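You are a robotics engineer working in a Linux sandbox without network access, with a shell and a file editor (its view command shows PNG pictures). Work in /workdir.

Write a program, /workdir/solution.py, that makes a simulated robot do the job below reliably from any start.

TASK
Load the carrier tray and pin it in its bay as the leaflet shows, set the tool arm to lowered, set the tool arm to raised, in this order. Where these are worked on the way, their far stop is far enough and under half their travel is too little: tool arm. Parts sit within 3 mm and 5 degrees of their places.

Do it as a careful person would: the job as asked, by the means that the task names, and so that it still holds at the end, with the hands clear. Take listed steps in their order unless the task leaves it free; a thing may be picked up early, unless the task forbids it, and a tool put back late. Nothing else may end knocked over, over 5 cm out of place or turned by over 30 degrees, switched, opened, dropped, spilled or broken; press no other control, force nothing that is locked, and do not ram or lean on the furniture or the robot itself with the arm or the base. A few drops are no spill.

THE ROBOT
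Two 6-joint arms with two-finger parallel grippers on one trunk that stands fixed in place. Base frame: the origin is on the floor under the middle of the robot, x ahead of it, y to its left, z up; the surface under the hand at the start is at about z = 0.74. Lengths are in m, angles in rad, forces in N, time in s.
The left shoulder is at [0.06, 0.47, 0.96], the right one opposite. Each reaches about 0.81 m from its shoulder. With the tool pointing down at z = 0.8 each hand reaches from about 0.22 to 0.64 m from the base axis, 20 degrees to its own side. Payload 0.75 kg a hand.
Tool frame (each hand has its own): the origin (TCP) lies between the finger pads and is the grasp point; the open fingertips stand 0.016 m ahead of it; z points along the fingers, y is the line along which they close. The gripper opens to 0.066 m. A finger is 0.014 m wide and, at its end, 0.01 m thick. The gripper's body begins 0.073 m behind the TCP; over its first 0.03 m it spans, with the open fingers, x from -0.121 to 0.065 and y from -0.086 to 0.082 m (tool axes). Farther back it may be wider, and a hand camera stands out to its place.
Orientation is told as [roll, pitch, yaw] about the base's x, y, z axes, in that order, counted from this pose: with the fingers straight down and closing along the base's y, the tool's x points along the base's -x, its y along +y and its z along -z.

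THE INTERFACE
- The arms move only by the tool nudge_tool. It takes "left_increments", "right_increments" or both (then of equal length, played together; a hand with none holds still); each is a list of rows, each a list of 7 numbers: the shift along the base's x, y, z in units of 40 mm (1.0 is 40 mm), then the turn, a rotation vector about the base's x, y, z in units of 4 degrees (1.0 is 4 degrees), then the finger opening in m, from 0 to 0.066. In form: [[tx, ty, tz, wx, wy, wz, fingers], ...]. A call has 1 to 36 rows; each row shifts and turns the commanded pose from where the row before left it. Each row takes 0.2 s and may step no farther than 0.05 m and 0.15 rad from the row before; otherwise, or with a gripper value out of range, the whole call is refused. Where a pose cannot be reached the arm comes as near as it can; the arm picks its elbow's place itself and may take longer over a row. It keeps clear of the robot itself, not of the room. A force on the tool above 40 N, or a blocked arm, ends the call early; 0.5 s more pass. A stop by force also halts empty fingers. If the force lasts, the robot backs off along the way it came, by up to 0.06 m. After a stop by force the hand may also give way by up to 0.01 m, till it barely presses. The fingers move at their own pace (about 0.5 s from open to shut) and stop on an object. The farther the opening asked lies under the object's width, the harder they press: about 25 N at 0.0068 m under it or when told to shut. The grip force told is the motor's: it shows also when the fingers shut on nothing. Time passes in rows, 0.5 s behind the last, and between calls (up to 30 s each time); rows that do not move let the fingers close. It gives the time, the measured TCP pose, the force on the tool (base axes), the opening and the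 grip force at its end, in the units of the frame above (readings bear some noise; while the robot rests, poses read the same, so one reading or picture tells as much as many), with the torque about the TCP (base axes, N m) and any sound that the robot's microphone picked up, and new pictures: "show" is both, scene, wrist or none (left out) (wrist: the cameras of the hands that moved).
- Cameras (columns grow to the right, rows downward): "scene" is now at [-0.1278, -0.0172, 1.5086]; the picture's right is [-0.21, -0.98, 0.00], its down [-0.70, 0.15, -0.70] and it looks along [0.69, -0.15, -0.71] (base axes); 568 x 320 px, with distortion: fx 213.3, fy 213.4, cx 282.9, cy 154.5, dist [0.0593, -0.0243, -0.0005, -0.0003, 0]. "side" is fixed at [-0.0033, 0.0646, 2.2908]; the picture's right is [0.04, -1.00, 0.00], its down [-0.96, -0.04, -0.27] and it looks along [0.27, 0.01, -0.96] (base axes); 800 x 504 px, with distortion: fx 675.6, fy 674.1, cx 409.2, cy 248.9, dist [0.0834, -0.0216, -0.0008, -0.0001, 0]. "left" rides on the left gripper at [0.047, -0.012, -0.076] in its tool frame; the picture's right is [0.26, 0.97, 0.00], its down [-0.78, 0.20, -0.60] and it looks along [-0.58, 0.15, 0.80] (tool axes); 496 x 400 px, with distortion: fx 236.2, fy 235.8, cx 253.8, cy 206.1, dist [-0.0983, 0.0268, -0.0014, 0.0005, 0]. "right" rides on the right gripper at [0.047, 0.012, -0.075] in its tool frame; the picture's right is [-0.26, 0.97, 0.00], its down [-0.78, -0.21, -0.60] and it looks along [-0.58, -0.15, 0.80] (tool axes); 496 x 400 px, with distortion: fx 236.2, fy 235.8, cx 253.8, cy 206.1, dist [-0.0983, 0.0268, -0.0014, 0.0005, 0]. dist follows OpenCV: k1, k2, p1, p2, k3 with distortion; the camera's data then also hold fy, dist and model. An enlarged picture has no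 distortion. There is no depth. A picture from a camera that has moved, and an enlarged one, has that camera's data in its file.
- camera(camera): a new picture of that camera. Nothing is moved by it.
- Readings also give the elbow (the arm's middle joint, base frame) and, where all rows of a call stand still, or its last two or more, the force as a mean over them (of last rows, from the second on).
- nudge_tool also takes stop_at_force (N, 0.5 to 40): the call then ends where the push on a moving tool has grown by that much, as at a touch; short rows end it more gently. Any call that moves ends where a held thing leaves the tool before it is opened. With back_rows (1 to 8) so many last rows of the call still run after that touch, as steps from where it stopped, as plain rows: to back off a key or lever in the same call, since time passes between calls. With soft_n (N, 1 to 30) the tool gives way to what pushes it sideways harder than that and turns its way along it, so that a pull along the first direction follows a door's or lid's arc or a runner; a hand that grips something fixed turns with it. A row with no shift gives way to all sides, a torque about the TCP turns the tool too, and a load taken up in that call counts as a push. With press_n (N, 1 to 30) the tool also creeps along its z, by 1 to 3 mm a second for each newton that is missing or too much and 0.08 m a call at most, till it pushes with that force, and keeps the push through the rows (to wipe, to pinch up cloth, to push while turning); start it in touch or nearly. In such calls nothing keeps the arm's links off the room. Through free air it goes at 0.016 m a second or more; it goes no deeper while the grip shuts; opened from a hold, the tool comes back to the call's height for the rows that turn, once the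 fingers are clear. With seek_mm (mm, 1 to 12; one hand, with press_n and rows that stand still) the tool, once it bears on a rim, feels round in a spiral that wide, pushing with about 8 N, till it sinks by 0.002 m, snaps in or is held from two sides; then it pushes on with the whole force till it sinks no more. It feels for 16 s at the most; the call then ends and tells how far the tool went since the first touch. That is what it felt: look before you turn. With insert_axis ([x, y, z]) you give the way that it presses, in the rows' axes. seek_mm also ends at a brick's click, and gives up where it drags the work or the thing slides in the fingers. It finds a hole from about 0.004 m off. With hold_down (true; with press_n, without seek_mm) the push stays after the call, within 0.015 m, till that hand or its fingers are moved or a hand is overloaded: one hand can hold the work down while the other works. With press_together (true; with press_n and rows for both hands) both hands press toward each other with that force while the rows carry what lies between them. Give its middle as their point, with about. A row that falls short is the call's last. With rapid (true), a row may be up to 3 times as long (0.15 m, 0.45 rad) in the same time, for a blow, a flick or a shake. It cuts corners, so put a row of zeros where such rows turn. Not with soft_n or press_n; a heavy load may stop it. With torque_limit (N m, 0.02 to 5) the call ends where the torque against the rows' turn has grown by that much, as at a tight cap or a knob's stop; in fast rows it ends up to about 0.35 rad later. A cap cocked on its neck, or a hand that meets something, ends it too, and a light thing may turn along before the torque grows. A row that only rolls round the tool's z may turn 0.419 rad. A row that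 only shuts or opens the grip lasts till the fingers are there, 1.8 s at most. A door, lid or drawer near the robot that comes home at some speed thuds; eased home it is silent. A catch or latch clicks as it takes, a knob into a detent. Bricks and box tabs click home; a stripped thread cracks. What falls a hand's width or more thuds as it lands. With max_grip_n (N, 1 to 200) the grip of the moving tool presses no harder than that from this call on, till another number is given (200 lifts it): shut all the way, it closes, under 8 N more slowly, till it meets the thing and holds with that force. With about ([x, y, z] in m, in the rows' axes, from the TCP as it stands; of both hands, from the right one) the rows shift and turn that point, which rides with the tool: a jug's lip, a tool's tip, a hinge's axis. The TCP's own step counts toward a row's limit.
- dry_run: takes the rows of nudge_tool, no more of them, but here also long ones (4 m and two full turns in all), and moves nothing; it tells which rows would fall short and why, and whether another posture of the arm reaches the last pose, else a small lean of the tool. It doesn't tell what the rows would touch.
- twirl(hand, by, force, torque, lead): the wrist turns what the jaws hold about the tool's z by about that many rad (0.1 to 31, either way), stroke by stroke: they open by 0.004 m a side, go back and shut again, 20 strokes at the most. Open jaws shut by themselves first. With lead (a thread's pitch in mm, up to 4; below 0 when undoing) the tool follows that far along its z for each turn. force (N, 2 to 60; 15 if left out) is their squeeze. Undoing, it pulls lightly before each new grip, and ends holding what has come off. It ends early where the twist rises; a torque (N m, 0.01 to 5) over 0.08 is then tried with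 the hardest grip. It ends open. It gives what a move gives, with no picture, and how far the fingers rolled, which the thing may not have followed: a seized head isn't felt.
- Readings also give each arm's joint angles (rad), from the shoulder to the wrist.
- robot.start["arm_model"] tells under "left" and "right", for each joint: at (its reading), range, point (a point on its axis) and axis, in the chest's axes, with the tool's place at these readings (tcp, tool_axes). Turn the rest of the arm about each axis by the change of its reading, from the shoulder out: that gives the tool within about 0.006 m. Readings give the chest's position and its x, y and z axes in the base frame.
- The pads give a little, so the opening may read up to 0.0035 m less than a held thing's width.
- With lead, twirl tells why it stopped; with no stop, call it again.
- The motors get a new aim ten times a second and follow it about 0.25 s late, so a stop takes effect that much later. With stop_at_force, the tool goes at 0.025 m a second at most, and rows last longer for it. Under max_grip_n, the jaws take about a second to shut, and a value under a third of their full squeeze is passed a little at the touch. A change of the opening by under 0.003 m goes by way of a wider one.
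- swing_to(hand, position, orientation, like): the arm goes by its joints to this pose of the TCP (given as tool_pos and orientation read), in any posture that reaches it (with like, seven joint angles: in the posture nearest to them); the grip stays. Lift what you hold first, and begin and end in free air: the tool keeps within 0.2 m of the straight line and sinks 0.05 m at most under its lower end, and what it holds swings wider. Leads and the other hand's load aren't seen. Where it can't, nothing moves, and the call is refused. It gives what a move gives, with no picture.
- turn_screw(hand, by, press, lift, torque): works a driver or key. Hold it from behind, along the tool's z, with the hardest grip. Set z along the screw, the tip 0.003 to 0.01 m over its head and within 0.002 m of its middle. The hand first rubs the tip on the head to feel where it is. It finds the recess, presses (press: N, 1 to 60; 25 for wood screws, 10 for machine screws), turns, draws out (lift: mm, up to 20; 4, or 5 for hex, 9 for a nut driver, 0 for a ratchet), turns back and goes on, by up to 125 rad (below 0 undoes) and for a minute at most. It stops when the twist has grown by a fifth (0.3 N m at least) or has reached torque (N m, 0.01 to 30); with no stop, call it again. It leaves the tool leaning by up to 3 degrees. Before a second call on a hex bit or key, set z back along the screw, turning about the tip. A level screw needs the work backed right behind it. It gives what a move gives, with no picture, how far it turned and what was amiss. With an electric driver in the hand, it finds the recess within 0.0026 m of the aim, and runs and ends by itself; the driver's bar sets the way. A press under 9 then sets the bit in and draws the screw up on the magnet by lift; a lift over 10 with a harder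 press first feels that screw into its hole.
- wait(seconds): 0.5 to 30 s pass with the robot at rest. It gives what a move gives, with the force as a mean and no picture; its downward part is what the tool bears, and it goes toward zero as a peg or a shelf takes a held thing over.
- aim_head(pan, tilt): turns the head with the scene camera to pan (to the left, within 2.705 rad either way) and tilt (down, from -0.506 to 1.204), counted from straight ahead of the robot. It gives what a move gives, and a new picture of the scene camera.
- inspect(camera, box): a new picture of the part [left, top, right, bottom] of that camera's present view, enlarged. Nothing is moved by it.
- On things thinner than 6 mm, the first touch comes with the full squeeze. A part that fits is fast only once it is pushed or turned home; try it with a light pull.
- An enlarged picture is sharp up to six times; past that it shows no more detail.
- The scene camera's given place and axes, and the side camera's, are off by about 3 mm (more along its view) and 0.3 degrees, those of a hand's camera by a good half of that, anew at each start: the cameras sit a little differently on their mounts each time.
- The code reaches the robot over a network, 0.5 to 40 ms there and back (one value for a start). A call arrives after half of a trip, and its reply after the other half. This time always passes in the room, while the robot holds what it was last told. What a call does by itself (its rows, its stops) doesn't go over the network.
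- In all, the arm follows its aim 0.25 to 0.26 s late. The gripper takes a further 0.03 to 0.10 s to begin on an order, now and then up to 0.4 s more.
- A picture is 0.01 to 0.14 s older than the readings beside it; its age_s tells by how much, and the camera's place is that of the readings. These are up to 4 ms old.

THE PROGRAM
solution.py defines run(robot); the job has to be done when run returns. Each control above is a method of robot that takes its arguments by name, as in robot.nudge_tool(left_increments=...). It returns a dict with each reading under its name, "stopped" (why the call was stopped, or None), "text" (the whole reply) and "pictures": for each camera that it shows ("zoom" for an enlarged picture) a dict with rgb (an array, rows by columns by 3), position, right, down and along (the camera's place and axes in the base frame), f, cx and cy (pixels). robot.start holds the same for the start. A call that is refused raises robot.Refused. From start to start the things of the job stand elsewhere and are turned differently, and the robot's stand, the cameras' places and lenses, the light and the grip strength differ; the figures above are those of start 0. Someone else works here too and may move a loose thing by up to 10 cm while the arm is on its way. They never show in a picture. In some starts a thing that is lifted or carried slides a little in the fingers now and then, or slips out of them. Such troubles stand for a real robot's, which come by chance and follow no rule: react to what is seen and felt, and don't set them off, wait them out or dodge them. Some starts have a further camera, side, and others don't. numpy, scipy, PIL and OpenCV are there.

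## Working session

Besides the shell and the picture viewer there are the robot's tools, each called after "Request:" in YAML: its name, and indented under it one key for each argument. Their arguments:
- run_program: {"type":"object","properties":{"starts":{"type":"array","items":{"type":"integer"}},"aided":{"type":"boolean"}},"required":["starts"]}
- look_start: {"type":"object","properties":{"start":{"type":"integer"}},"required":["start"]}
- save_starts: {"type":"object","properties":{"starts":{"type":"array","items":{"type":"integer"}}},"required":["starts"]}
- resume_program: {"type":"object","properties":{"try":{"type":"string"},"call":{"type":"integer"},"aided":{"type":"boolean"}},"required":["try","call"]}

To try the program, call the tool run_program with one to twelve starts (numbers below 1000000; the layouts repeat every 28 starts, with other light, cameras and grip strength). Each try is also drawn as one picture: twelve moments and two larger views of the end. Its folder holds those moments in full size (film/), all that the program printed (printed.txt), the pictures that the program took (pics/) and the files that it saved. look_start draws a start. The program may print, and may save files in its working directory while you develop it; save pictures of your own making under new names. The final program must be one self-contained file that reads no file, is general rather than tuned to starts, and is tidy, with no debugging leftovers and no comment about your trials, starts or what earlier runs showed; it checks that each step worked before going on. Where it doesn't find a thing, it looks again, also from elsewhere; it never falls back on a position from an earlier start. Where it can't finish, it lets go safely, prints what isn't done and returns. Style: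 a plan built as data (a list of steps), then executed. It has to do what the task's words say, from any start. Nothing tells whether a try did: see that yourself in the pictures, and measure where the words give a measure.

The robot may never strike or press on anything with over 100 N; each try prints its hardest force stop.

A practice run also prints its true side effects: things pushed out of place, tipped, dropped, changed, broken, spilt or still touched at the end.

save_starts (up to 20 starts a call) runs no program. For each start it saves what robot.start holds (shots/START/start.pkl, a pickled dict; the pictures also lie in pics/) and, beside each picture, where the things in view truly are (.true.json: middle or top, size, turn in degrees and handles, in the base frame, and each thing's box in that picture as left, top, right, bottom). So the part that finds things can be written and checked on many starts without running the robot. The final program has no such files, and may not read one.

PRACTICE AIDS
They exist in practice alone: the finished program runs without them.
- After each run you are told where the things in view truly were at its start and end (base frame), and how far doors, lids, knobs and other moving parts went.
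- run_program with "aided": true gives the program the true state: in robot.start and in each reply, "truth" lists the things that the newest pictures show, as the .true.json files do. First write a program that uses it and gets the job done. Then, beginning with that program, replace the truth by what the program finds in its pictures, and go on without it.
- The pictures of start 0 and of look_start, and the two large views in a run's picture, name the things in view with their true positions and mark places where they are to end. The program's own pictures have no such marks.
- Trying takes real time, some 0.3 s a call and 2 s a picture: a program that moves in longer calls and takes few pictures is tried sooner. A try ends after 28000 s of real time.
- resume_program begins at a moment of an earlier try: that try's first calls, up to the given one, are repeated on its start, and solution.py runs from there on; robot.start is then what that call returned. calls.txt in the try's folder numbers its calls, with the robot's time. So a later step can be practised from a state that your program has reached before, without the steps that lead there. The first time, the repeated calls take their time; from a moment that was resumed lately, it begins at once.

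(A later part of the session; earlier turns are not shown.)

Request:
run_program:
  starts: [198,203,206,204,199,207,210,214]
  aided: true

```text
start 198: the program ran to its end; ended at 1258 s after 446 calls; force stops 0; side effects: none; picture: runs/031_start198/film.png
truly, at the start (base frame, m): carrier tray middle [0.494, 0.253, 0.758], turned 122.0 degrees; sample coil middle [0.559, -0.384, 0.773], turned 86.0 degrees; sample coil middle [0.558, -0.249, 0.773], turned 121.0 degrees; sample coil middle [0.323, -0.22, 0.773], turned -45.0 degrees; sample coil middle [0.494, -0.042, 0.783], turned 88.0 degrees; sample coil middle [0.441, -0.203, 0.747], turned 120.0 degrees; sample coil middle [0.579, -0.071, 0.783], turned -35.0 degrees; index pin middle [0.279, 0.002, 0.76], turned 44.0 degrees; tool arm middle [0.555, -0.071, 0.981], slid to 0.0 (shut 0.0, open 0.08); fifth feeler middle [0.533, -0.069, 0.913], slid to -0.0 (shut 0.0, open 0.007); fourth feeler middle [0.533, -0.008, 0.913], slid to -0.0 (shut 0.0, open 0.007)
truly, at the end (base frame, m): carrier tray middle [0.498, -0.05, 0.768], turned -90.0 degrees; sample coil middle [0.577, 0.011, 0.795], turned -90.0 degrees; sample coil middle [0.533, -0.11, 0.795], turned -90.0 degrees; sample coil middle [0.577, -0.111, 0.795], turned -90.0 degrees; sample coil middle [0.533, 0.013, 0.795], turned -89.0 degrees; sample coil middle [0.533, -0.049, 0.795], turned -89.0 degrees; sample coil middle [0.577, -0.049, 0.795], turned -90.0 degrees; index pin middle [0.413, -0.051, 0.761], turned -105.0 degrees; tool arm middle [0.555, -0.071, 0.981], slid to 0.0 (shut 0.0, open 0.08)
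truly, parts that move: tool arm slides from 0 (shut) to 80 (open) mm: 0 at the start, 0 to 80 on the way, 0 at the end; fifth feeler slides from 0 (shut) to 7 (open) mm: -0 at the start, -0 to 3.2 on the way, -0 at the end; fourth feeler slides from 0 (shut) to 7 (open) mm: -0 at the start, -0 to 3.2 on the way, -0 at the end; first feeler slides from 0 (shut) to 7 (open) mm: -0 at the start, -0 to -0 on the way, -0 at the end; sixth feeler slides from 0 (shut) to 7 (open) mm: -0 at the start, -0 to 3.2 on the way, -0 at the end; third feeler slides from 0 (shut) to 7 (open) mm: -0 at the start, -0 to -0 on the way, -0 at the end; second feeler slides from 0 (shut) to 7 (open) mm: -0 at the start, -0 to -0 on the way, -0 at the end
calls 447 real 1317 cpu 316

start 203: the program ran to its end; ended at 1225 s after 462 calls; force stops 0; side effects: none; picture: runs/031_start203/film.png
truly, at the start (base frame, m): carrier tray middle [0.505, 0.3, 0.758], turned 31.0 degrees; sample coil middle [0.469, 0.006, 0.783], turned -151.0 degrees; sample coil middle [0.239, -0.348, 0.773], turned 96.0 degrees; sample coil middle [0.457, -0.169, 0.747], turned 138.0 degrees; sample coil middle [0.342, -0.164, 0.773], turned -72.0 degrees; sample coil middle [0.587, -0.164, 0.773], turned 6.0 degrees; sample coil middle [0.386, -0.053, 0.783], turned 13.0 degrees; index pin middle [0.304, 0.233, 0.76], turned -169.0 degrees; tool arm middle [0.505, -0.021, 0.981], slid to 0.0 (shut 0.0, open 0.08); fourth feeler middle [0.483, 0.042, 0.913], slid to -0.0 (shut 0.0, open 0.007); fifth feeler middle [0.483, -0.019, 0.913], slid to -0.0 (shut 0.0, open 0.007)
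truly, at the end (base frame, m): carrier tray middle [0.449, 0.001, 0.768], turned -90.0 degrees; sample coil middle [0.484, 0.001, 0.795], turned -89.0 degrees; sample coil middle [0.484, -0.06, 0.795], turned -90.0 degrees; sample coil middle [0.528, -0.061, 0.795], turned -90.0 degrees; sample coil middle [0.484, 0.062, 0.795], turned -90.0 degrees; sample coil middle [0.527, 0.061, 0.795], turned -90.0 degrees; sample coil middle [0.527, 0.002, 0.795], turned -89.0 degrees; index pin middle [0.363, 0.001, 0.761], turned 102.0 degrees; tool arm middle [0.505, -0.021, 0.981], slid to -0.0 (shut 0.0, open 0.08)
truly, parts that move: tool arm slides from 0 (shut) to 80 (open) mm: 0 at the start, 0 to 80 on the way, -0 at the end; fourth feeler slides from 0 (shut) to 7 (open) mm: -0 at the start, -0 to 3.2 on the way, -0 at the end; fifth feeler slides from 0 (shut) to 7 (open) mm: -0 at the start, -0 to 3.2 on the way, -0 at the end; sixth feeler slides from 0 (shut) to 7 (open) mm: -0 at the start, -0 to 3.2 on the way, -0 at the end; first feeler slides from 0 (shut) to 7 (open) mm: -0 at the start, -0 to 3.2 on the way, -0 at the end; third feeler slides from 0 (shut) to 7 (open) mm: -0 at the start, -0 to 3.2 on the way, -0 at the end; second feeler slides from 0 (shut) to 7 (open) mm: -0 at the start, -0 to -0 on the way, -0 at the end
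calls 463 real 1267 cpu 276

start 206: the program ran to its end; ended at 1042 s after 393 calls; force stops 0; side effects: none; picture: runs/031_start206/film.png
truly, at the start (base frame, m): carrier tray middle [0.417, 0.353, 0.758], turned 168.0 degrees; sample coil middle [0.328, 0.029, 0.783], turned -168.0 degrees; sample coil middle [0.551, -0.264, 0.773], turned -120.0 degrees; sample coil middle [0.495, 0.058, 0.783], turned -77.0 degrees; sample coil middle [0.401, 0.016, 0.783], turned -10.0 degrees; sample coil middle [0.414, -0.113, 0.747], turned 122.0 degrees; sample coil middle [0.385, -0.339, 0.773], turned 80.0 degrees; index pin middle [0.33, 0.2, 0.76], turned 27.0 degrees; tool arm middle [0.555, 0.029, 0.981], slid to 0.0 (shut 0.0, open 0.08); sixth feeler middle [0.533, -0.031, 0.913], slid to -0.0 (shut 0.0, open 0.007)
truly, at the end (base frame, m): carrier tray middle [0.498, 0.05, 0.768], turned -91.0 degrees; sample coil middle [0.578, 0.11, 0.795], turned -91.0 degrees; sample coil middle [0.533, -0.01, 0.795], turned -90.0 degrees; sample coil middle [0.534, 0.11, 0.795], turned -91.0 degrees; sample coil middle [0.577, -0.012, 0.795], turned -90.0 degrees; sample coil middle [0.533, 0.05, 0.795], turned -91.0 degrees; sample coil middle [0.577, 0.05, 0.795], turned -90.0 degrees; index pin middle [0.413, 0.051, 0.761], turned -31.0 degrees; tool arm middle [0.555, 0.029, 0.981], slid to 0.0 (shut 0.0, open 0.08)
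truly, parts that move: tool arm slides from 0 (shut) to 80 (open) mm: 0 at the start, 0 to 80 on the way, 0 at the end; sixth feeler slides from 0 (shut) to 7 (open) mm: -0 at the start, -0 to 3.2 on the way, -0 at the end; fourth feeler slides from 0 (shut) to 7 (open) mm: -0 at the start, -0 to 3.2 on the way, -0 at the end; first feeler slides from 0 (shut) to 7 (open) mm: -0 at the start, -0 to 3.2 on the way, -0 at the end; fifth feeler slides from 0 (shut) to 7 (open) mm: -0 at the start, -0 to 3.2 on the way, -0 at the end; second feeler slides from 0 (shut) to 7 (open) mm: -0 at the start, -0 to 3.2 on the way, -0 at the end; third feeler slides from 0 (shut) to 7 (open) mm: -0 at the start, -0 to 3.2 on the way, -0 at the end
calls 394 real 1157 cpu 252

start 204: the program ran to its end; ended at 1201 s after 438 calls; force stops 0; side effects: none; picture: runs/031_start204/film.png
truly, at the start (base frame, m): carrier tray middle [0.419, 0.293, 0.758], turned 5.0 degrees; sample coil middle [0.448, -0.01, 0.783], turned -143.0 degrees; sample coil middle [0.472, 0.072, 0.783], turned 51.0 degrees; sample coil middle [0.594, -0.161, 0.773], turned 86.0 degrees; sample coil middle [0.435, -0.055, 0.783], turned -179.0 degrees; sample coil middle [0.375, 0.005, 0.783], turned 39.0 degrees; sample coil middle [0.455, -0.24, 0.773], turned 127.0 degrees; index pin middle [0.405, 0.108, 0.76], turned -178.0 degrees; tool arm middle [0.505, -0.021, 0.981], slid to 0.0 (shut 0.0, open 0.08); fourth feeler middle [0.483, 0.042, 0.913], slid to -0.0 (shut 0.0, open 0.007); fifth feeler middle [0.483, -0.019, 0.913], slid to -0.0 (shut 0.0, open 0.007)
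truly, at the end (base frame, m): carrier tray middle [0.448, 0.0, 0.768], turned -90.0 degrees; sample coil middle [0.527, 0.062, 0.795], turned -89.0 degrees; sample coil middle [0.484, -0.061, 0.795], turned -90.0 degrees; sample coil middle [0.528, -0.06, 0.795], turned -90.0 degrees; sample coil middle [0.483, 0.062, 0.795], turned -90.0 degrees; sample coil middle [0.484, 0.001, 0.795], turned -89.0 degrees; sample coil middle [0.527, 0.001, 0.795], turned -90.0 degrees; index pin middle [0.364, 0.0, 0.761], turned -102.0 degrees; tool arm middle [0.505, -0.021, 0.981], slid to 0.0 (shut 0.0, open 0.08)
truly, parts that move: tool arm slides from 0 (shut) to 80 (open) mm: 0 at the start, 0 to 80 on the way, 0 at the end; fourth feeler slides from 0 (shut) to 7 (open) mm: -0 at the start, -0 to 3.2 on the way, -0 at the end; fifth feeler slides from 0 (shut) to 7 (open) mm: -0 at the start, -0 to 3.2 on the way, -0 at the end; first feeler slides from 0 (shut) to 7 (open) mm: -0 at the start, -0 to 3.2 on the way, -0 at the end; sixth feeler slides from 0 (shut) to 7 (open) mm: -0 at the start, -0 to 3.2 on the way, -0 at the end; third feeler slides from 0 (shut) to 7 (open) mm: -0 at the start, -0 to 3.2 on the way, -0 at the end; second feeler slides from 0 (shut) to 7 (open) mm: -0 at the start, -0 to -0 on the way, -0 at the end
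load coil 2: the blue coil isn't where it was
calls 439 real 1317 cpu 329

start 199: the program ran to its end; ended at 1074 s after 409 calls; force stops 0; side effects: none; picture: runs/031_start199/film.png
truly, at the start (base frame, m): carrier tray middle [0.448, 0.33, 0.758], turned -176.0 degrees; sample coil middle [0.415, -0.354, 0.773], turned 159.0 degrees; sample coil middle [0.301, -0.437, 0.773], turned 1.0 degrees; sample coil middle [0.534, -0.025, 0.783], turned -54.0 degrees; sample coil middle [0.395, 0.013, 0.783], turned -81.0 degrees; sample coil middle [0.522, -0.183, 0.773], turned 174.0 degrees; sample coil middle [0.456, -0.203, 0.773], turned 131.0 degrees; index pin middle [0.253, 0.158, 0.76], turned -125.0 degrees; tool arm middle [0.505, -0.021, 0.981], slid to 0.0 (shut 0.0, open 0.08); fourth feeler middle [0.483, 0.041, 0.913], slid to -0.0 (shut 0.0, open 0.007); fifth feeler middle [0.483, -0.02, 0.913], slid to -0.0 (shut 0.0, open 0.007); sixth feeler middle [0.483, -0.081, 0.913], slid to -0.0 (shut 0.0, open 0.007)
truly, at the end (base frame, m): carrier tray middle [0.448, 0.001, 0.768], turned -90.0 degrees; sample coil middle [0.483, 0.002, 0.795], turned -90.0 degrees; sample coil middle [0.527, 0.0, 0.795], turned -89.0 degrees; sample coil middle [0.528, -0.061, 0.795], turned -90.0 degrees; sample coil middle [0.483, 0.061, 0.795], turned -90.0 degrees; sample coil middle [0.528, 0.063, 0.795], turned -89.0 degrees; sample coil middle [0.483, -0.06, 0.795], turned -90.0 degrees; index pin middle [0.363, 0.0, 0.761], turned 56.0 degrees; tool arm middle [0.505, -0.021, 0.981], slid to -0.0 (shut 0.0, open 0.08)
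truly, parts that move: tool arm slides from 0 (shut) to 80 (open) mm: 0 at the start, 0 to 80 on the way, -0 at the end; fourth feeler slides from 0 (shut) to 7 (open) mm: -0 at the start, -0 to 3.2 on the way, -0 at the end; fifth feeler slides from 0 (shut) to 7 (open) mm: -0 at the start, -0 to 3.2 on the way, -0 at the end; sixth feeler slides from 0 (shut) to 7 (open) mm: -0 at the start, -0 to 3.2 on the way, -0 at the end; first feeler slides from 0 (shut) to 7 (open) mm: -0 at the start, -0 to 3.2 on the way, -0 at the end; second feeler slides from 0 (shut) to 7 (open) mm: -0 at the start, -0 to 3.2 on the way, -0 at the end; third feeler slides from 0 (shut) to 7 (open) mm: -0 at the start, -0 to 3.2 on the way, -0 at the end
calls 410 real 1136 cpu 240

start 207: the program ran to its end; ended at 1135 s after 423 calls; force stops 0; side effects: none; picture: runs/031_start207/film.png
truly, at the start (base frame, m): carrier tray middle [0.465, 0.381, 0.758], turned -162.0 degrees; sample coil middle [0.345, -0.114, 0.783], turned 122.0 degrees; sample coil middle [0.477, -0.427, 0.773], turned 29.0 degrees; sample coil middle [0.51, 0.002, 0.783], turned 39.0 degrees; sample coil middle [0.302, 0.023, 0.783], turned 153.0 degrees; sample coil middle [0.55, -0.287, 0.773], turned -26.0 degrees; sample coil middle [0.478, -0.212, 0.773], turned 90.0 degrees; index pin middle [0.407, 0.209, 0.76], turned -56.0 degrees; tool arm middle [0.505, -0.021, 0.981], slid to 0.0 (shut 0.0, open 0.08); fourth feeler middle [0.483, 0.042, 0.913], slid to -0.0 (shut 0.0, open 0.007); fifth feeler middle [0.483, -0.019, 0.913], slid to -0.0 (shut 0.0, open 0.007)
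truly, at the end (base frame, m): carrier tray middle [0.448, -0.001, 0.768], turned -90.0 degrees; sample coil middle [0.483, 0.0, 0.795], turned -90.0 degrees; sample coil middle [0.527, -0.002, 0.795], turned -90.0 degrees; sample coil middle [0.484, 0.061, 0.795], turned -90.0 degrees; sample coil middle [0.527, -0.061, 0.795], turned -90.0 degrees; sample coil middle [0.527, 0.061, 0.795], turned -90.0 degrees; sample coil middle [0.483, -0.062, 0.795], turned -90.0 degrees; index pin middle [0.363, -0.001, 0.761], turned 124.0 degrees; tool arm middle [0.505, -0.021, 0.981], slid to -0.0 (shut 0.0, open 0.08)
truly, parts that move: tool arm slides from 0 (shut) to 80 (open) mm: 0 at the start, 0 to 80 on the way, -0 at the end; fourth feeler slides from 0 (shut) to 7 (open) mm: -0 at the start, -0 to 3.2 on the way, -0 at the end; fifth feeler slides from 0 (shut) to 7 (open) mm: -0 at the start, -0 to 3.2 on the way, -0 at the end; sixth feeler slides from 0 (shut) to 7 (open) mm: -0 at the start, -0 to 3.2 on the way, -0 at the end; third feeler slides from 0 (shut) to 7 (open) mm: -0 at the start, -0 to 3.2 on the way, -0 at the end; second feeler slides from 0 (shut) to 7 (open) mm: -0 at the start, -0 to 3.2 on the way, -0 at the end; first feeler slides from 0 (shut) to 7 (open) mm: -0 at the start, -0 to 3.2 on the way, -0 at the end
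calls 424 real 1212 cpu 269

start 210: the program ran to its end; ended at 1062 s after 414 calls; force stops 0; side effects: none; picture: runs/031_start210/film.png
truly, at the start (base frame, m): carrier tray middle [0.504, 0.417, 0.758], turned -82.0 degrees; sample coil middle [0.305, 0.162, 0.783], turned -13.0 degrees; sample coil middle [0.476, 0.078, 0.783], turned -71.0 degrees; sample coil middle [0.584, -0.134, 0.773], turned 129.0 degrees; sample coil middle [0.476, -0.198, 0.773], turned 89.0 degrees; sample coil middle [0.325, -0.376, 0.773], turned -169.0 degrees; sample coil middle [0.49, 0.011, 0.783], turned 0.0 degrees; index pin middle [0.34, 0.268, 0.76], turned 145.0 degrees; tool arm middle [0.555, 0.029, 0.981], slid to 0.0 (shut 0.0, open 0.08); fourth feeler middle [0.533, 0.092, 0.913], slid to -0.0 (shut 0.0, open 0.007)
truly, at the end (base frame, m): carrier tray middle [0.499, 0.05, 0.768], turned -90.0 degrees; sample coil middle [0.578, 0.109, 0.795], turned -91.0 degrees; sample coil middle [0.577, 0.05, 0.795], turned -90.0 degrees; sample coil middle [0.534, 0.109, 0.795], turned -90.0 degrees; sample coil middle [0.577, -0.012, 0.795], turned -91.0 degrees; sample coil middle [0.533, 0.05, 0.795], turned -90.0 degrees; sample coil middle [0.533, -0.01, 0.795], turned -90.0 degrees; index pin middle [0.413, 0.05, 0.761], turned 56.0 degrees; tool arm middle [0.555, 0.029, 0.981], slid to -0.0 (shut 0.0, open 0.08)
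truly, parts that move: tool arm slides from 0 (shut) to 80 (open) mm: 0 at the start, 0 to 80 on the way, -0 at the end; fourth feeler slides from 0 (shut) to 7 (open) mm: -0 at the start, -0 to 3.2 on the way, -0 at the end; first feeler slides from 0 (shut) to 7 (open) mm: -0 at the start, -0 to 3.2 on the way, -0 at the end; fifth feeler slides from 0 (shut) to 7 (open) mm: -0 at the start, -0 to 3.2 on the way, -0 at the end; sixth feeler slides from 0 (shut) to 7 (open) mm: -0 at the start, -0 to 3.2 on the way, -0 at the end; third feeler slides from 0 (shut) to 7 (open) mm: -0 at the start, -0 to -0 on the way, -0 at the end; second feeler slides from 0 (shut) to 7 (open) mm: -0 at the start, -0 to 3.2 on the way, -0 at the end
calls 415 real 1142 cpu 236

start 214: the program ran to its end; ended at 860 s after 289 calls; force stops 0; side effects: none; picture: runs/031_start214/film.png
truly, at the start (base frame, m): carrier tray middle [0.38, 0.305, 0.758], turned 159.0 degrees; sample coil middle [0.537, -0.043, 0.783], turned 62.0 degrees; sample coil middle [0.355, 0.003, 0.783], turned 1.0 degrees; sample coil middle [0.524, -0.211, 0.773], turned 11.0 degrees; sample coil middle [0.235, -0.185, 0.773], turned -116.0 degrees; sample coil middle [0.517, -0.378, 0.773], turned 93.0 degrees; sample coil middle [0.26, -0.278, 0.773], turned 50.0 degrees; index pin middle [0.244, 0.039, 0.76], turned -47.0 degrees; tool arm middle [0.505, -0.021, 0.981], slid to 0.0 (shut 0.0, open 0.08); fourth feeler middle [0.483, 0.041, 0.913], slid to -0.0 (shut 0.0, open 0.007); fifth feeler middle [0.483, -0.02, 0.913], slid to -0.0 (shut 0.0, open 0.007); sixth feeler middle [0.483, -0.081, 0.913], slid to -0.0 (shut 0.0, open 0.007)
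truly, at the end (base frame, m): carrier tray middle [0.38, 0.306, 0.758], turned 159.0 degrees; sample coil middle [0.409, 0.211, 0.785], turned 159.0 degrees; sample coil middle [0.352, 0.231, 0.785], turned 160.0 degrees; sample coil middle [0.426, 0.252, 0.785], turned 159.0 degrees; sample coil middle [0.296, 0.252, 0.785], turned 159.0 degrees; sample coil middle [0.367, 0.273, 0.785], turned 159.0 degrees; sample coil middle [0.26, -0.278, 0.773], turned 50.0 degrees; index pin middle [0.244, 0.039, 0.76], turned -47.0 degrees; tool arm middle [0.505, -0.021, 0.981], slid to 0.0 (shut 0.0, open 0.08)
truly, parts that move: tool arm slides from 0 (shut) to 80 (open) mm: 0 at the start, 0 to 0 on the way, 0 at the end; fourth feeler slides from 0 (shut) to 7 (open) mm: -0 at the start, -0 to -0 on the way, -0 at the end; fifth feeler slides from 0 (shut) to 7 (open) mm: -0 at the start, -0 to -0 on the way, -0 at the end; sixth feeler slides from 0 (shut) to 7 (open) mm: -0 at the start, -0 to -0 on the way, -0 at the end; second feeler slides from 0 (shut) to 7 (open) mm: -0 at the start, -0 to -0 on the way, -0 at the end; first feeler slides from 0 (shut) to 7 (open) mm: -0 at the start, -0 to -0 on the way, -0 at the end; third feeler slides from 0 (shut) to 7 (open) mm: -0 at the start, -0 to -0 on the way, -0 at the end
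load coil 6: there is no way to get at the black coil
load coil 6: there is no way to get at the black coil
DEV STOP there is no way to get at the black coil
calls 290 real 1014 cpu 243
```

```bash
cd /workdir && cat src/e_room.py
```

```text
# ---------------------------------------------------------------- the things, and room to move among them

BENCH = 0.74
BENCH_FRONT = -0.3                              # along the bay's y
PLATE = 0.010                                   # the bay's plate over the bench
TRAY_TOP, TONGUE, SEAT, PIN_SEAT = 0.024, 0.010, 0.012, -0.009      # heights over the tray's foot
BITE = 0.016                                    # from the tool's origin to its fingertips
STAND_OFF = 0.055                               # a grasp is looked at from this far back


def blocks(*spans):
    """Boxes from rows of (x0, x1, y0, y1, z0, z1) in mm, each as a frame and half its sizes."""
    return [(pose(span.mean(1)), (span[:, 1] - span[:, 0]) / 2) for span in np.reshape(spans, (-1, 3, 2)) * MM]


def placed(frame, boxes):
    return [(frame @ centre, half) for centre, half in boxes]


def solids_of(boxes):
    return [Solid(corners(-half, half)).at(centre) for centre, half in boxes]


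def clearance(boxes, centres, radii):
    """The least distance between the boxes and each set of balls."""
    def nearest(points):
        beyond = (np.abs(points @ frames[:, axis, :3].T + frames[:, axis, 3]) - halves[:, axis] for axis in range(3))
        return np.sqrt(sum(np.maximum(part, 0) ** 2 for part in beyond).min(1))

    frames = np.array([inverse(centre) for centre, _ in boxes], np.float32)
    halves = np.array([half for _, half in boxes], np.float32)
    flat = centres.reshape(-1, 3).astype(np.float32)
    distances = np.concatenate([nearest(points) for points in np.array_split(flat, len(flat) // 2000 + 1)])
    return (distances.reshape(centres.shape[:-1]) - radii).min(-1)


@dataclass(eq=False)
class Grasp:
    frame: np.ndarray       # the tool's pose in the thing's frame
    width: float            # the thing's width between the fingers
    opening: float
    cost: float
    fine: bool = False      # whether it is fit for putting the thing in its final place
    swivels: bool = False   # whether the thing may turn in the fingers about its upright
    retreat: np.ndarray = None      # the way off the thing, in its frame; straight back along the fingers if not given

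    def back(self, share=1.0):
        """The tool's pose in the thing's frame, so far along the way off it."""
        return pose(share * (-STAND_OFF * self.frame[:3, 2] if self.retreat is None else self.retreat)) @ self.frame


def grasp_at(centre, closing, tilt, bite):
    """Fingertips so far past a point, closing along this heading; a positive tilt leans the hand to its camera's side."""
    return (pose(np.array(centre) * MM) @ spin(EZ, (closing - 90) * DEG) @ pose(rotation=POINTING_DOWN)
            @ spin(EY, -tilt * DEG) @ shift(z=bite * MM - BITE))


def both_ways(*angles):
    return sorted({sign * angle for angle in angles for sign in (1, -1)})


def coil_grasps():
    """By the ring's faces or edges, the bar's ends or sides, and the end post. The flattest ones serve a lying coil."""
    for closing, tilt, bite in itertools.product((0, 180), both_ways(0, 15, 30, 45, 55, 65, 75, 85, 105), (9, 4, 1, -2)):
        if bite > 0 or abs(tilt) > 60:
            cost = min(abs(tilt - 10), 60) / 30 + (9 - bite) / 4 + (tilt < 0) + 3 * (bite < 0)
            yield Grasp(grasp_at((19.6, 0, 53.5), closing, tilt, bite), 0.0065, 0.022, cost, bite == 9 and 0 <= tilt <= 30)
    for closing, tilt in itertools.product((90, 270), both_ways(0, 15, 30, 45, 55, 65)):
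        yield Grasp(grasp_at((19.6, 0, 53.5), closing, tilt, 7), 0.017, 0.034, 1.5 + abs(tilt - 10) / 30)
    for closing, tilt in itertools.product((0, 180), both_ways(20, 30, 40, 50, 60, 85, 100)):
        yield Grasp(grasp_at((0, 0, 6), closing, tilt, 1 if abs(tilt) > 60 else -1), 0.046, 0.06, 3.5)
    for side, end, tilt in itertools.product((1, -1), (1, -1), (30, 40, 50, 60)):
        if end < 0 or tilt > 30:
            yield Grasp(grasp_at((13 * end, 0, 7), 180 - 90 * side, -side * end * tilt, 0), 0.0076, 0.022, 3.0)
    for closing, tilt, height in itertools.product(range(0, 360, 15), both_ways(45, 50, 55, 62), (22, 31)):
        frame = grasp_at((-19.6, 0, height), closing, tilt, 5)
        if frame[0, 2] > -0.25:
            yield Grasp(frame, 0.003, 0.018, 6.0, swivels=True)


def pin_grasps():
    """By the head of a standing pin, and by the head or the shaft of a lying one."""
    for closing, tilt in itertools.product(range(0, 360, 30), both_ways(0, 15, 30, 45)):
        yield Grasp(grasp_at((0, 0, 31), closing, tilt, 8), 0.02, 0.036, abs(tilt - 25) / 25, tilt >= 15)
    for closing, tilt in itertools.product((0, 180), both_ways(45, 55, 70, 90, 110)):
        yield Grasp(grasp_at((0, 0, 30), closing, tilt, 4), 0.02, 0.036, 1.5, tilt in (45, 55))
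        yield Grasp(grasp_at((0, 0, 34), closing, tilt, 3), 0.02, 0.029, 3.0, tilt in (45, 55))
        if abs(tilt) > 60:
            yield Grasp(grasp_at((0, 0, 9), closing, tilt, 4), 0.0078, 0.02, 5.0)


def knob_grasps():
    for closing, tilt in itertools.product((90, 270), both_ways(0, 10, 20, 30, 40)):
        yield Grasp(grasp_at((0, -97, 23), closing, tilt, 9), 0.0295, 0.046, abs(tilt) / 20, True)


def sliding_grasps():
    """Grasps of the knob that can be left without rising into the tool arm's head."""
    for grasp, side in itertools.product(knob_grasps(), (1, -1)):
        if side * grasp.frame[0, 2] < 0.01:
            yield replace(grasp, retreat=np.array([0.04 * side, 0, 0.01]))
    for closing, tilt in itertools.product((0, 180), (0, -10, -20, -30)):
        yield Grasp(grasp_at((0, -97, 25), closing, tilt, 7), 0.0175, 0.036, 0.5, True, retreat=np.array([0, -0.04, 0.02]))


def handle_grasps():
    for (centre, along), tilt, yaw, flip in itertools.product((((169.5, 0, 198), 90), ((140, -28.6, 198), 0)),
                                                              range(-90, 91, 15), (0, 20, -20, 40, -40), (0, np.pi)):
        frame = grasp_at(centre, along + 90, 0, 16) @ spin(EX, tilt * DEG) @ spin(EY, yaw * DEG) @ spin(EZ, flip)
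        yield Grasp(frame @ shift(z=0.002), 0.0136, 0.036, abs(yaw) / 25 + (90 - abs(tilt)) / 90, True)


@dataclass(eq=False)
class Kind:
    name: str
    shape: Shape            # for measuring
    sketch: Shape           # fewer points, for searching
    boxes: list             # what it fills
    balls: list = ()        # (x, y, z, radius) in mm: what it fills while it is carried
    grasps: list = ()
    marks: list = ()        # points that tell whether it is in its place; the first lies in its most striking part
    rests: list = ()        # the ways in which it can stand or lie on a level surface, each in all its headings
    colour: int = ANY       # of that part


def resting(mark, height, angle, step=6):
    """A thing that is tipped by an angle and raised by a height, in all headings round one of its points."""
    rest = shift(z=height * MM) @ spin(EX, angle * DEG)
    return spin(EZ, np.arange(0, 360, step) * DEG) @ pose(carry(rest, mark) * (-1, -1, 0)) @ rest


COIL_BALLS = [(x, 0, z, 7) for x in (-18, -6, 6, 18) for z in (7, 20, 35)] + [(19.6, 0, 56, 11)]
COIL_MARKS = np.array([(19.6, 0, 52.5), (-23, 0, 0), (23, 0, 0)]) * MM
RING = np.array([(19.6, y, z) for y in (-5.5, 5.5) for z in (47.5, 52.5, 57.5)] + [(19.6, y, 62) for y in (-3.9, 0, 3.9)]) * MM
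COILS = {colour: Kind(f"{name} coil", coil_shape(colour, 2), coil_shape(colour, 5),
                      blocks((16, 23, -9, 9, 38, 67), (-23, 23, -4, 4, 0, 41)), COIL_BALLS, list(coil_grasps()), COIL_MARKS,
                      [resting(COIL_MARKS[0], *way) for way in ((0, 0), (3.8, 85), (3.8, -85))], colour)
         for colour, name in ((RED, "red"), (DARK, "black"), (BLUE, "blue"))}
PIN_MARKS = np.array([(0, 0, 31), (0, 0, 0)]) * MM
PIN = Kind("pin", pin_shape(1.5), pin_shape(3), blocks((-10, 10, -10, 10, 19, 41), (-4, 4, -4, 4, 0, 19)),
           [(0, 0, 5, 5), (0, 0, 24, 12), (0, 0, 34, 12)], list(pin_grasps()), PIN_MARKS,
           [resting(PIN_MARKS[0], 0, 0, 360), resting(PIN_MARKS[0], 10, 90)], RED)
TRAY = Kind("tray", tray_shape(3.5), tray_shape(14),
            blocks((-9, 9, -112, -82, 10, 36), (-98, 98, -46, 46, 0, 24), (-18, 18, -160, -46, 0, 10)),
            [(x, y, 12, 12) for x in np.linspace(-88, 88, 9) for y in (-36, -12, 12, 36)]
            + [(x, y, 9, 9) for x in (-10, 10) for y in range(-152, -50, 20)], list(knob_grasps()),
            np.array([(0, -141.6, 0), (-98, 46, 0), (98, 46, 0)]) * MM)
HEAD = Kind("tool arm", head_shape(4), head_shape(10),
            blocks((102, 179, -38, 38, 189, 207), (-75, 104, -39, 39, 189, 205), (-67, 101, -35, 35, 182, 191),
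                   (-40, 40, -29, 29, 203, 231), *((x + 14, x + 25, y - 5.5, y + 5.5, 163, 184) for x, y in POCKETS)),
            grasps=list(handle_grasps()), marks=[(0, 0, 0)])
BAY = Kind("bay", bay_shape(5), bay_shape(14),
           blocks((-119, 119, -248, 62, 0, 10), (-113, -99, -62, 58, 10, 23), (99, 113, -62, 58, 10, 23),
                  (-113, 113, 47, 58, 10, 23), (-113, -104, -80, -62, 10, 23), (104, 113, -80, -62, 10, 23),
                  (-68, 68, 62, 160, 0, 18), (-207, -158, -233, -200, 0, 16)))
TOWER = blocks((-40, 40, 85, 130, 0, 370), (-46, 46, -40, 130, 298, 370), (-72, -46, -36, 36, 298, 370),
               (-22, 32, -22, 30, 203, 495))
RACK = Kind("rack", rack_shape(4), rack_shape(12), blocks((-70, 70, -68, 68, 0, 21)))
LEAFLET = Kind("leaflet", leaflet_shape(8), leaflet_shape(20), blocks((-212, 212, -3, 308, -70, 3)))
SURROUNDINGS = blocks((-75, 1500, -1500, 1500, 500, 740), (-300, 180, -600, 600, 500, 840), (-300, 60, -300, 300, 840, 1700),
                      (-30, 150, 380, 560, 840, 1010), (-30, 150, -560, -380, 840, 1010))
UNSURVEYED = blocks((0, 900, -900, 900, 740, 820))
BACK_OF_BENCH = blocks((-900, 900, 260, 900, 0, 700), (345, 900, 150, 260, 0, 135))


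@dataclass(eq=False)
class Thing:
    kind: Kind
    frame: np.ndarray
    score: float = 1.0
    checked: bool = False       # whether a hand's camera has seen it
    snug: bool = False          # whether it sits in one of the tray's sockets

    @property
    def boxes(self):
        return placed(self.frame, self.kind.boxes)

    @property
    def corners(self):
        return np.vstack([carry(centre, corners(-half, half)) for centre, half in self.boxes])

    def bounds(self, scale):
        """Its corners, spread out by this factor."""
        return self.middle + scale * (self.corners - self.middle)

    @property
    def mark(self):
        return carry(self.frame, self.kind.marks[0])

    @property
    def upright(self):
        return lean(self.frame) < 0.3

    @property
    def doubtful(self):
        return not self.checked and (self.score < 0.72 or not self.upright)

    def off(self, frame):
        """How far it lies from this pose."""
        return np.linalg.norm(carry(self.frame, self.kind.marks) - carry(frame, self.kind.marks), axis=1).max()

    @property
    def middle(self):
        return carry(self.frame, self.kind.shape.middle)


def carried(balls, frame):
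    balls = np.array(balls, float) * MM
    return np.c_[carry(frame, balls[:, :3]), balls[:, 3]]


def strain(joints):
    """How awkward postures are; infinite for those out of range."""
    room = np.minimum(joints - LOWEST, HIGHEST - joints)
    costs = (np.maximum(1 - room / (0.3, 0.2, 0.4, 0.2, 0.35, 0.2), 0) ** 2).sum(-1) + 0.15 * np.abs(joints[..., 3])
    return np.where((room > 0).all(-1), costs, np.inf)


def efforts(arms, frames, grasps, lift, boxes=None):
    """What it costs each arm to take or leave a thing at each pose by each grasp; infinite where it can't be done."""
    if len(frames) > 60:
        return np.concatenate([efforts(arms, frames[k:k + 60], grasps, lift, boxes) for k in range(0, len(frames), 60)], 1)
    tools = np.asarray(frames)[:, None, None] @ np.array([[grasp.back(share) for share in (0, 0.5, 1, 0)] for grasp in grasps])
    tools[:, :, -1, 2, 3] += lift
    table = []
    for arm in arms:
        joints = arm.solve(tools)
        costs = np.where(np.ptp(joints, axis=-2).max(-1) < 0.9, strain(joints).max(-1), np.inf)
        able = np.isfinite(costs)
        if boxes and able.any():
            openings = np.array([[grasp.opening] for grasp in grasps])[np.nonzero(able)[1]]
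            gaps = clearance(boxes, *arm.balls(joints[able], openings)).min(-1)
            costs[able] += np.where(gaps > 0.0012, np.maximum(0.012 - gaps, 0) / 0.005, np.inf)
        table.append(costs + [grasp.cost / 2 for grasp in grasps])
    return np.array(table)


class Router:
    """Finds ways through the air for an arm with what it carries."""

    def __init__(self, arm, boxes, opening, extra=()):
        self.arm, self.boxes, self.opening, self.extra = arm, boxes, opening, extra

    def gaps(self, path):
        return clearance(self.boxes, *self.arm.balls(np.asarray(path), self.opening, self.extra))

    def cost(self, path, least):
        """A way's length, plus a charge for passing low or near things; infinite if it comes nearer than the least."""
        steps = np.linalg.norm(np.diff(path, axis=0) * LEVERS, axis=1)
        if not steps.max() < 0.05:
            return np.inf
        centres, radii = self.arm.balls(path, self.opening, self.extra)
        gaps, height = clearance(self.boxes, centres, radii), (centres[..., 2] - radii).min(-1) - BENCH
        charge = 30 * np.maximum(1 - gaps / 0.03, 0) ** 2 + 4 * np.clip((0.095 - height) / 0.02, 0, 1)
        return np.inf if gaps.min() < least else steps @ (1 + charge[1:])

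    def retreats(self, joints):
        tool = self.arm.frames(joints)[1]
        moves = [(0, 0, 0.04), (0, 0, 0.09), (0, 0, 0.16), (-0.07, 0, 0.015), (-0.08, 0, 0.08), (-0.16, 0, 0.08),
                 (0, 0.08, 0.03), (0, -0.08, 0.03), (-0.1, 0.12 * self.arm.side, 0.14), *np.outer((-0.06, -0.13), tool[:3, 2])]
        others = self.arm.solve(pose(np.array(moves)) @ tool)
        return [joints, *others[np.abs(others - joints).max(1) < 1.2]]

    def by_joints(self, start, goal):
        """The cheapest way of a few legs, each straight in the joints, or None."""
        def length(a, b):
            return np.linalg.norm((b - a) * LEVERS)

        def leg(a, b):
            return np.linspace(a, b, int(length(a, b) / 0.007) + 2)

        def leg_cost(a, b):
            key = a.tobytes() + b.tobytes()
            if key not in known:
                known[key] = self.cost(leg(a, b), least)
            return known[key]

        if np.isnan([start, goal]).any():
            return None
        known, least = {}, min(0.004, self.gaps([start, goal]).min() - 0.001)
        hub = postures(self.arm.side, pose((0.27, 0.26 * self.arm.side, 0.98), POINTING_DOWN))
        hub[5] = (start[5] + goal[5]) / 2
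        ways = [[start, a, *middle, b, goal]
                for a, b, middle in itertools.product(self.retreats(start), self.retreats(goal), ([], [hub]))]
        bounds = [leg_cost(*way[:2]) + sum(map(length, way[1:-2], way[2:-1])) + leg_cost(*way[-2:]) for way in ways]
        best, lowest = None, np.inf
        for k in np.argsort(bounds)[:80]:
            if bounds[k] + 0.1 < lowest:
                cost = sum(map(leg_cost, ways[k], ways[k][1:]))
                best, lowest = (ways[k], cost) if cost < lowest else (best, lowest)
        return best and np.vstack([leg(a, b) for a, b in zip(best, best[1:])])

    def level(self, start, goal, hold):
        """The cheapest way that keeps the load level and at one height between two of its poses, or None."""
        def way(middle, angle, share):
            stops = np.array([(*start[:2, 3], 0), (*middle, share * angle), (*goal[:2, 3], angle)])
            counts = (np.linalg.norm(np.diff(stops, axis=0) * (1, 1, 0.2), axis=1) / 0.006).astype(int) + 2
            steps = np.vstack(list(map(np.linspace, stops, stops[1:], counts)))
            frames = pose(np.c_[steps[:, :2], np.full(len(steps), goal[2, 3])]) @ spin(EZ, heading(start) + steps[:, 2])
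            return self.arm.solve(frames @ inverse(hold))

        short = heading(inverse(start) @ goal)
        angles, detours = (short, short - np.copysign(2 * np.pi, short)), grid((-0.12, 0.13), (-0.12, 0.13), 0.08)[:, :2]
        middles = [start[:2, 3], goal[:2, 3], *((start[:2, 3] + goal[:2, 3]) / 2 + detours)]
        ways = [way(*choice) for choice in itertools.product(middles, angles, (0, 0.5, 1))]
        costs = [self.cost(path, 0.003) if np.isfinite(strain(path)).all() else np.inf for path in ways]
        return ways[np.argmin(costs)] if np.isfinite(min(costs)) else None

    def paced(self, path, fastest):
        """Picks a posture for each row, closer together near things and near the ends."""
        run = np.r_[0, np.linalg.norm(np.diff(path, axis=0) * LEVERS, axis=1).cumsum()]
        pace = np.minimum(0.008 + 0.5 * self.gaps(path).clip(0), 0.008 + 0.5 * np.minimum(run, run[-1] - run)).clip(0, fastest)
        rows = np.r_[0, (np.diff(run) / pace[1:]).cumsum()]
        marks = np.linspace(0, rows[-1], int(rows[-1]) + 2)[1:]
        return np.array([np.interp(marks, rows, column) for column in path.T]).T
```

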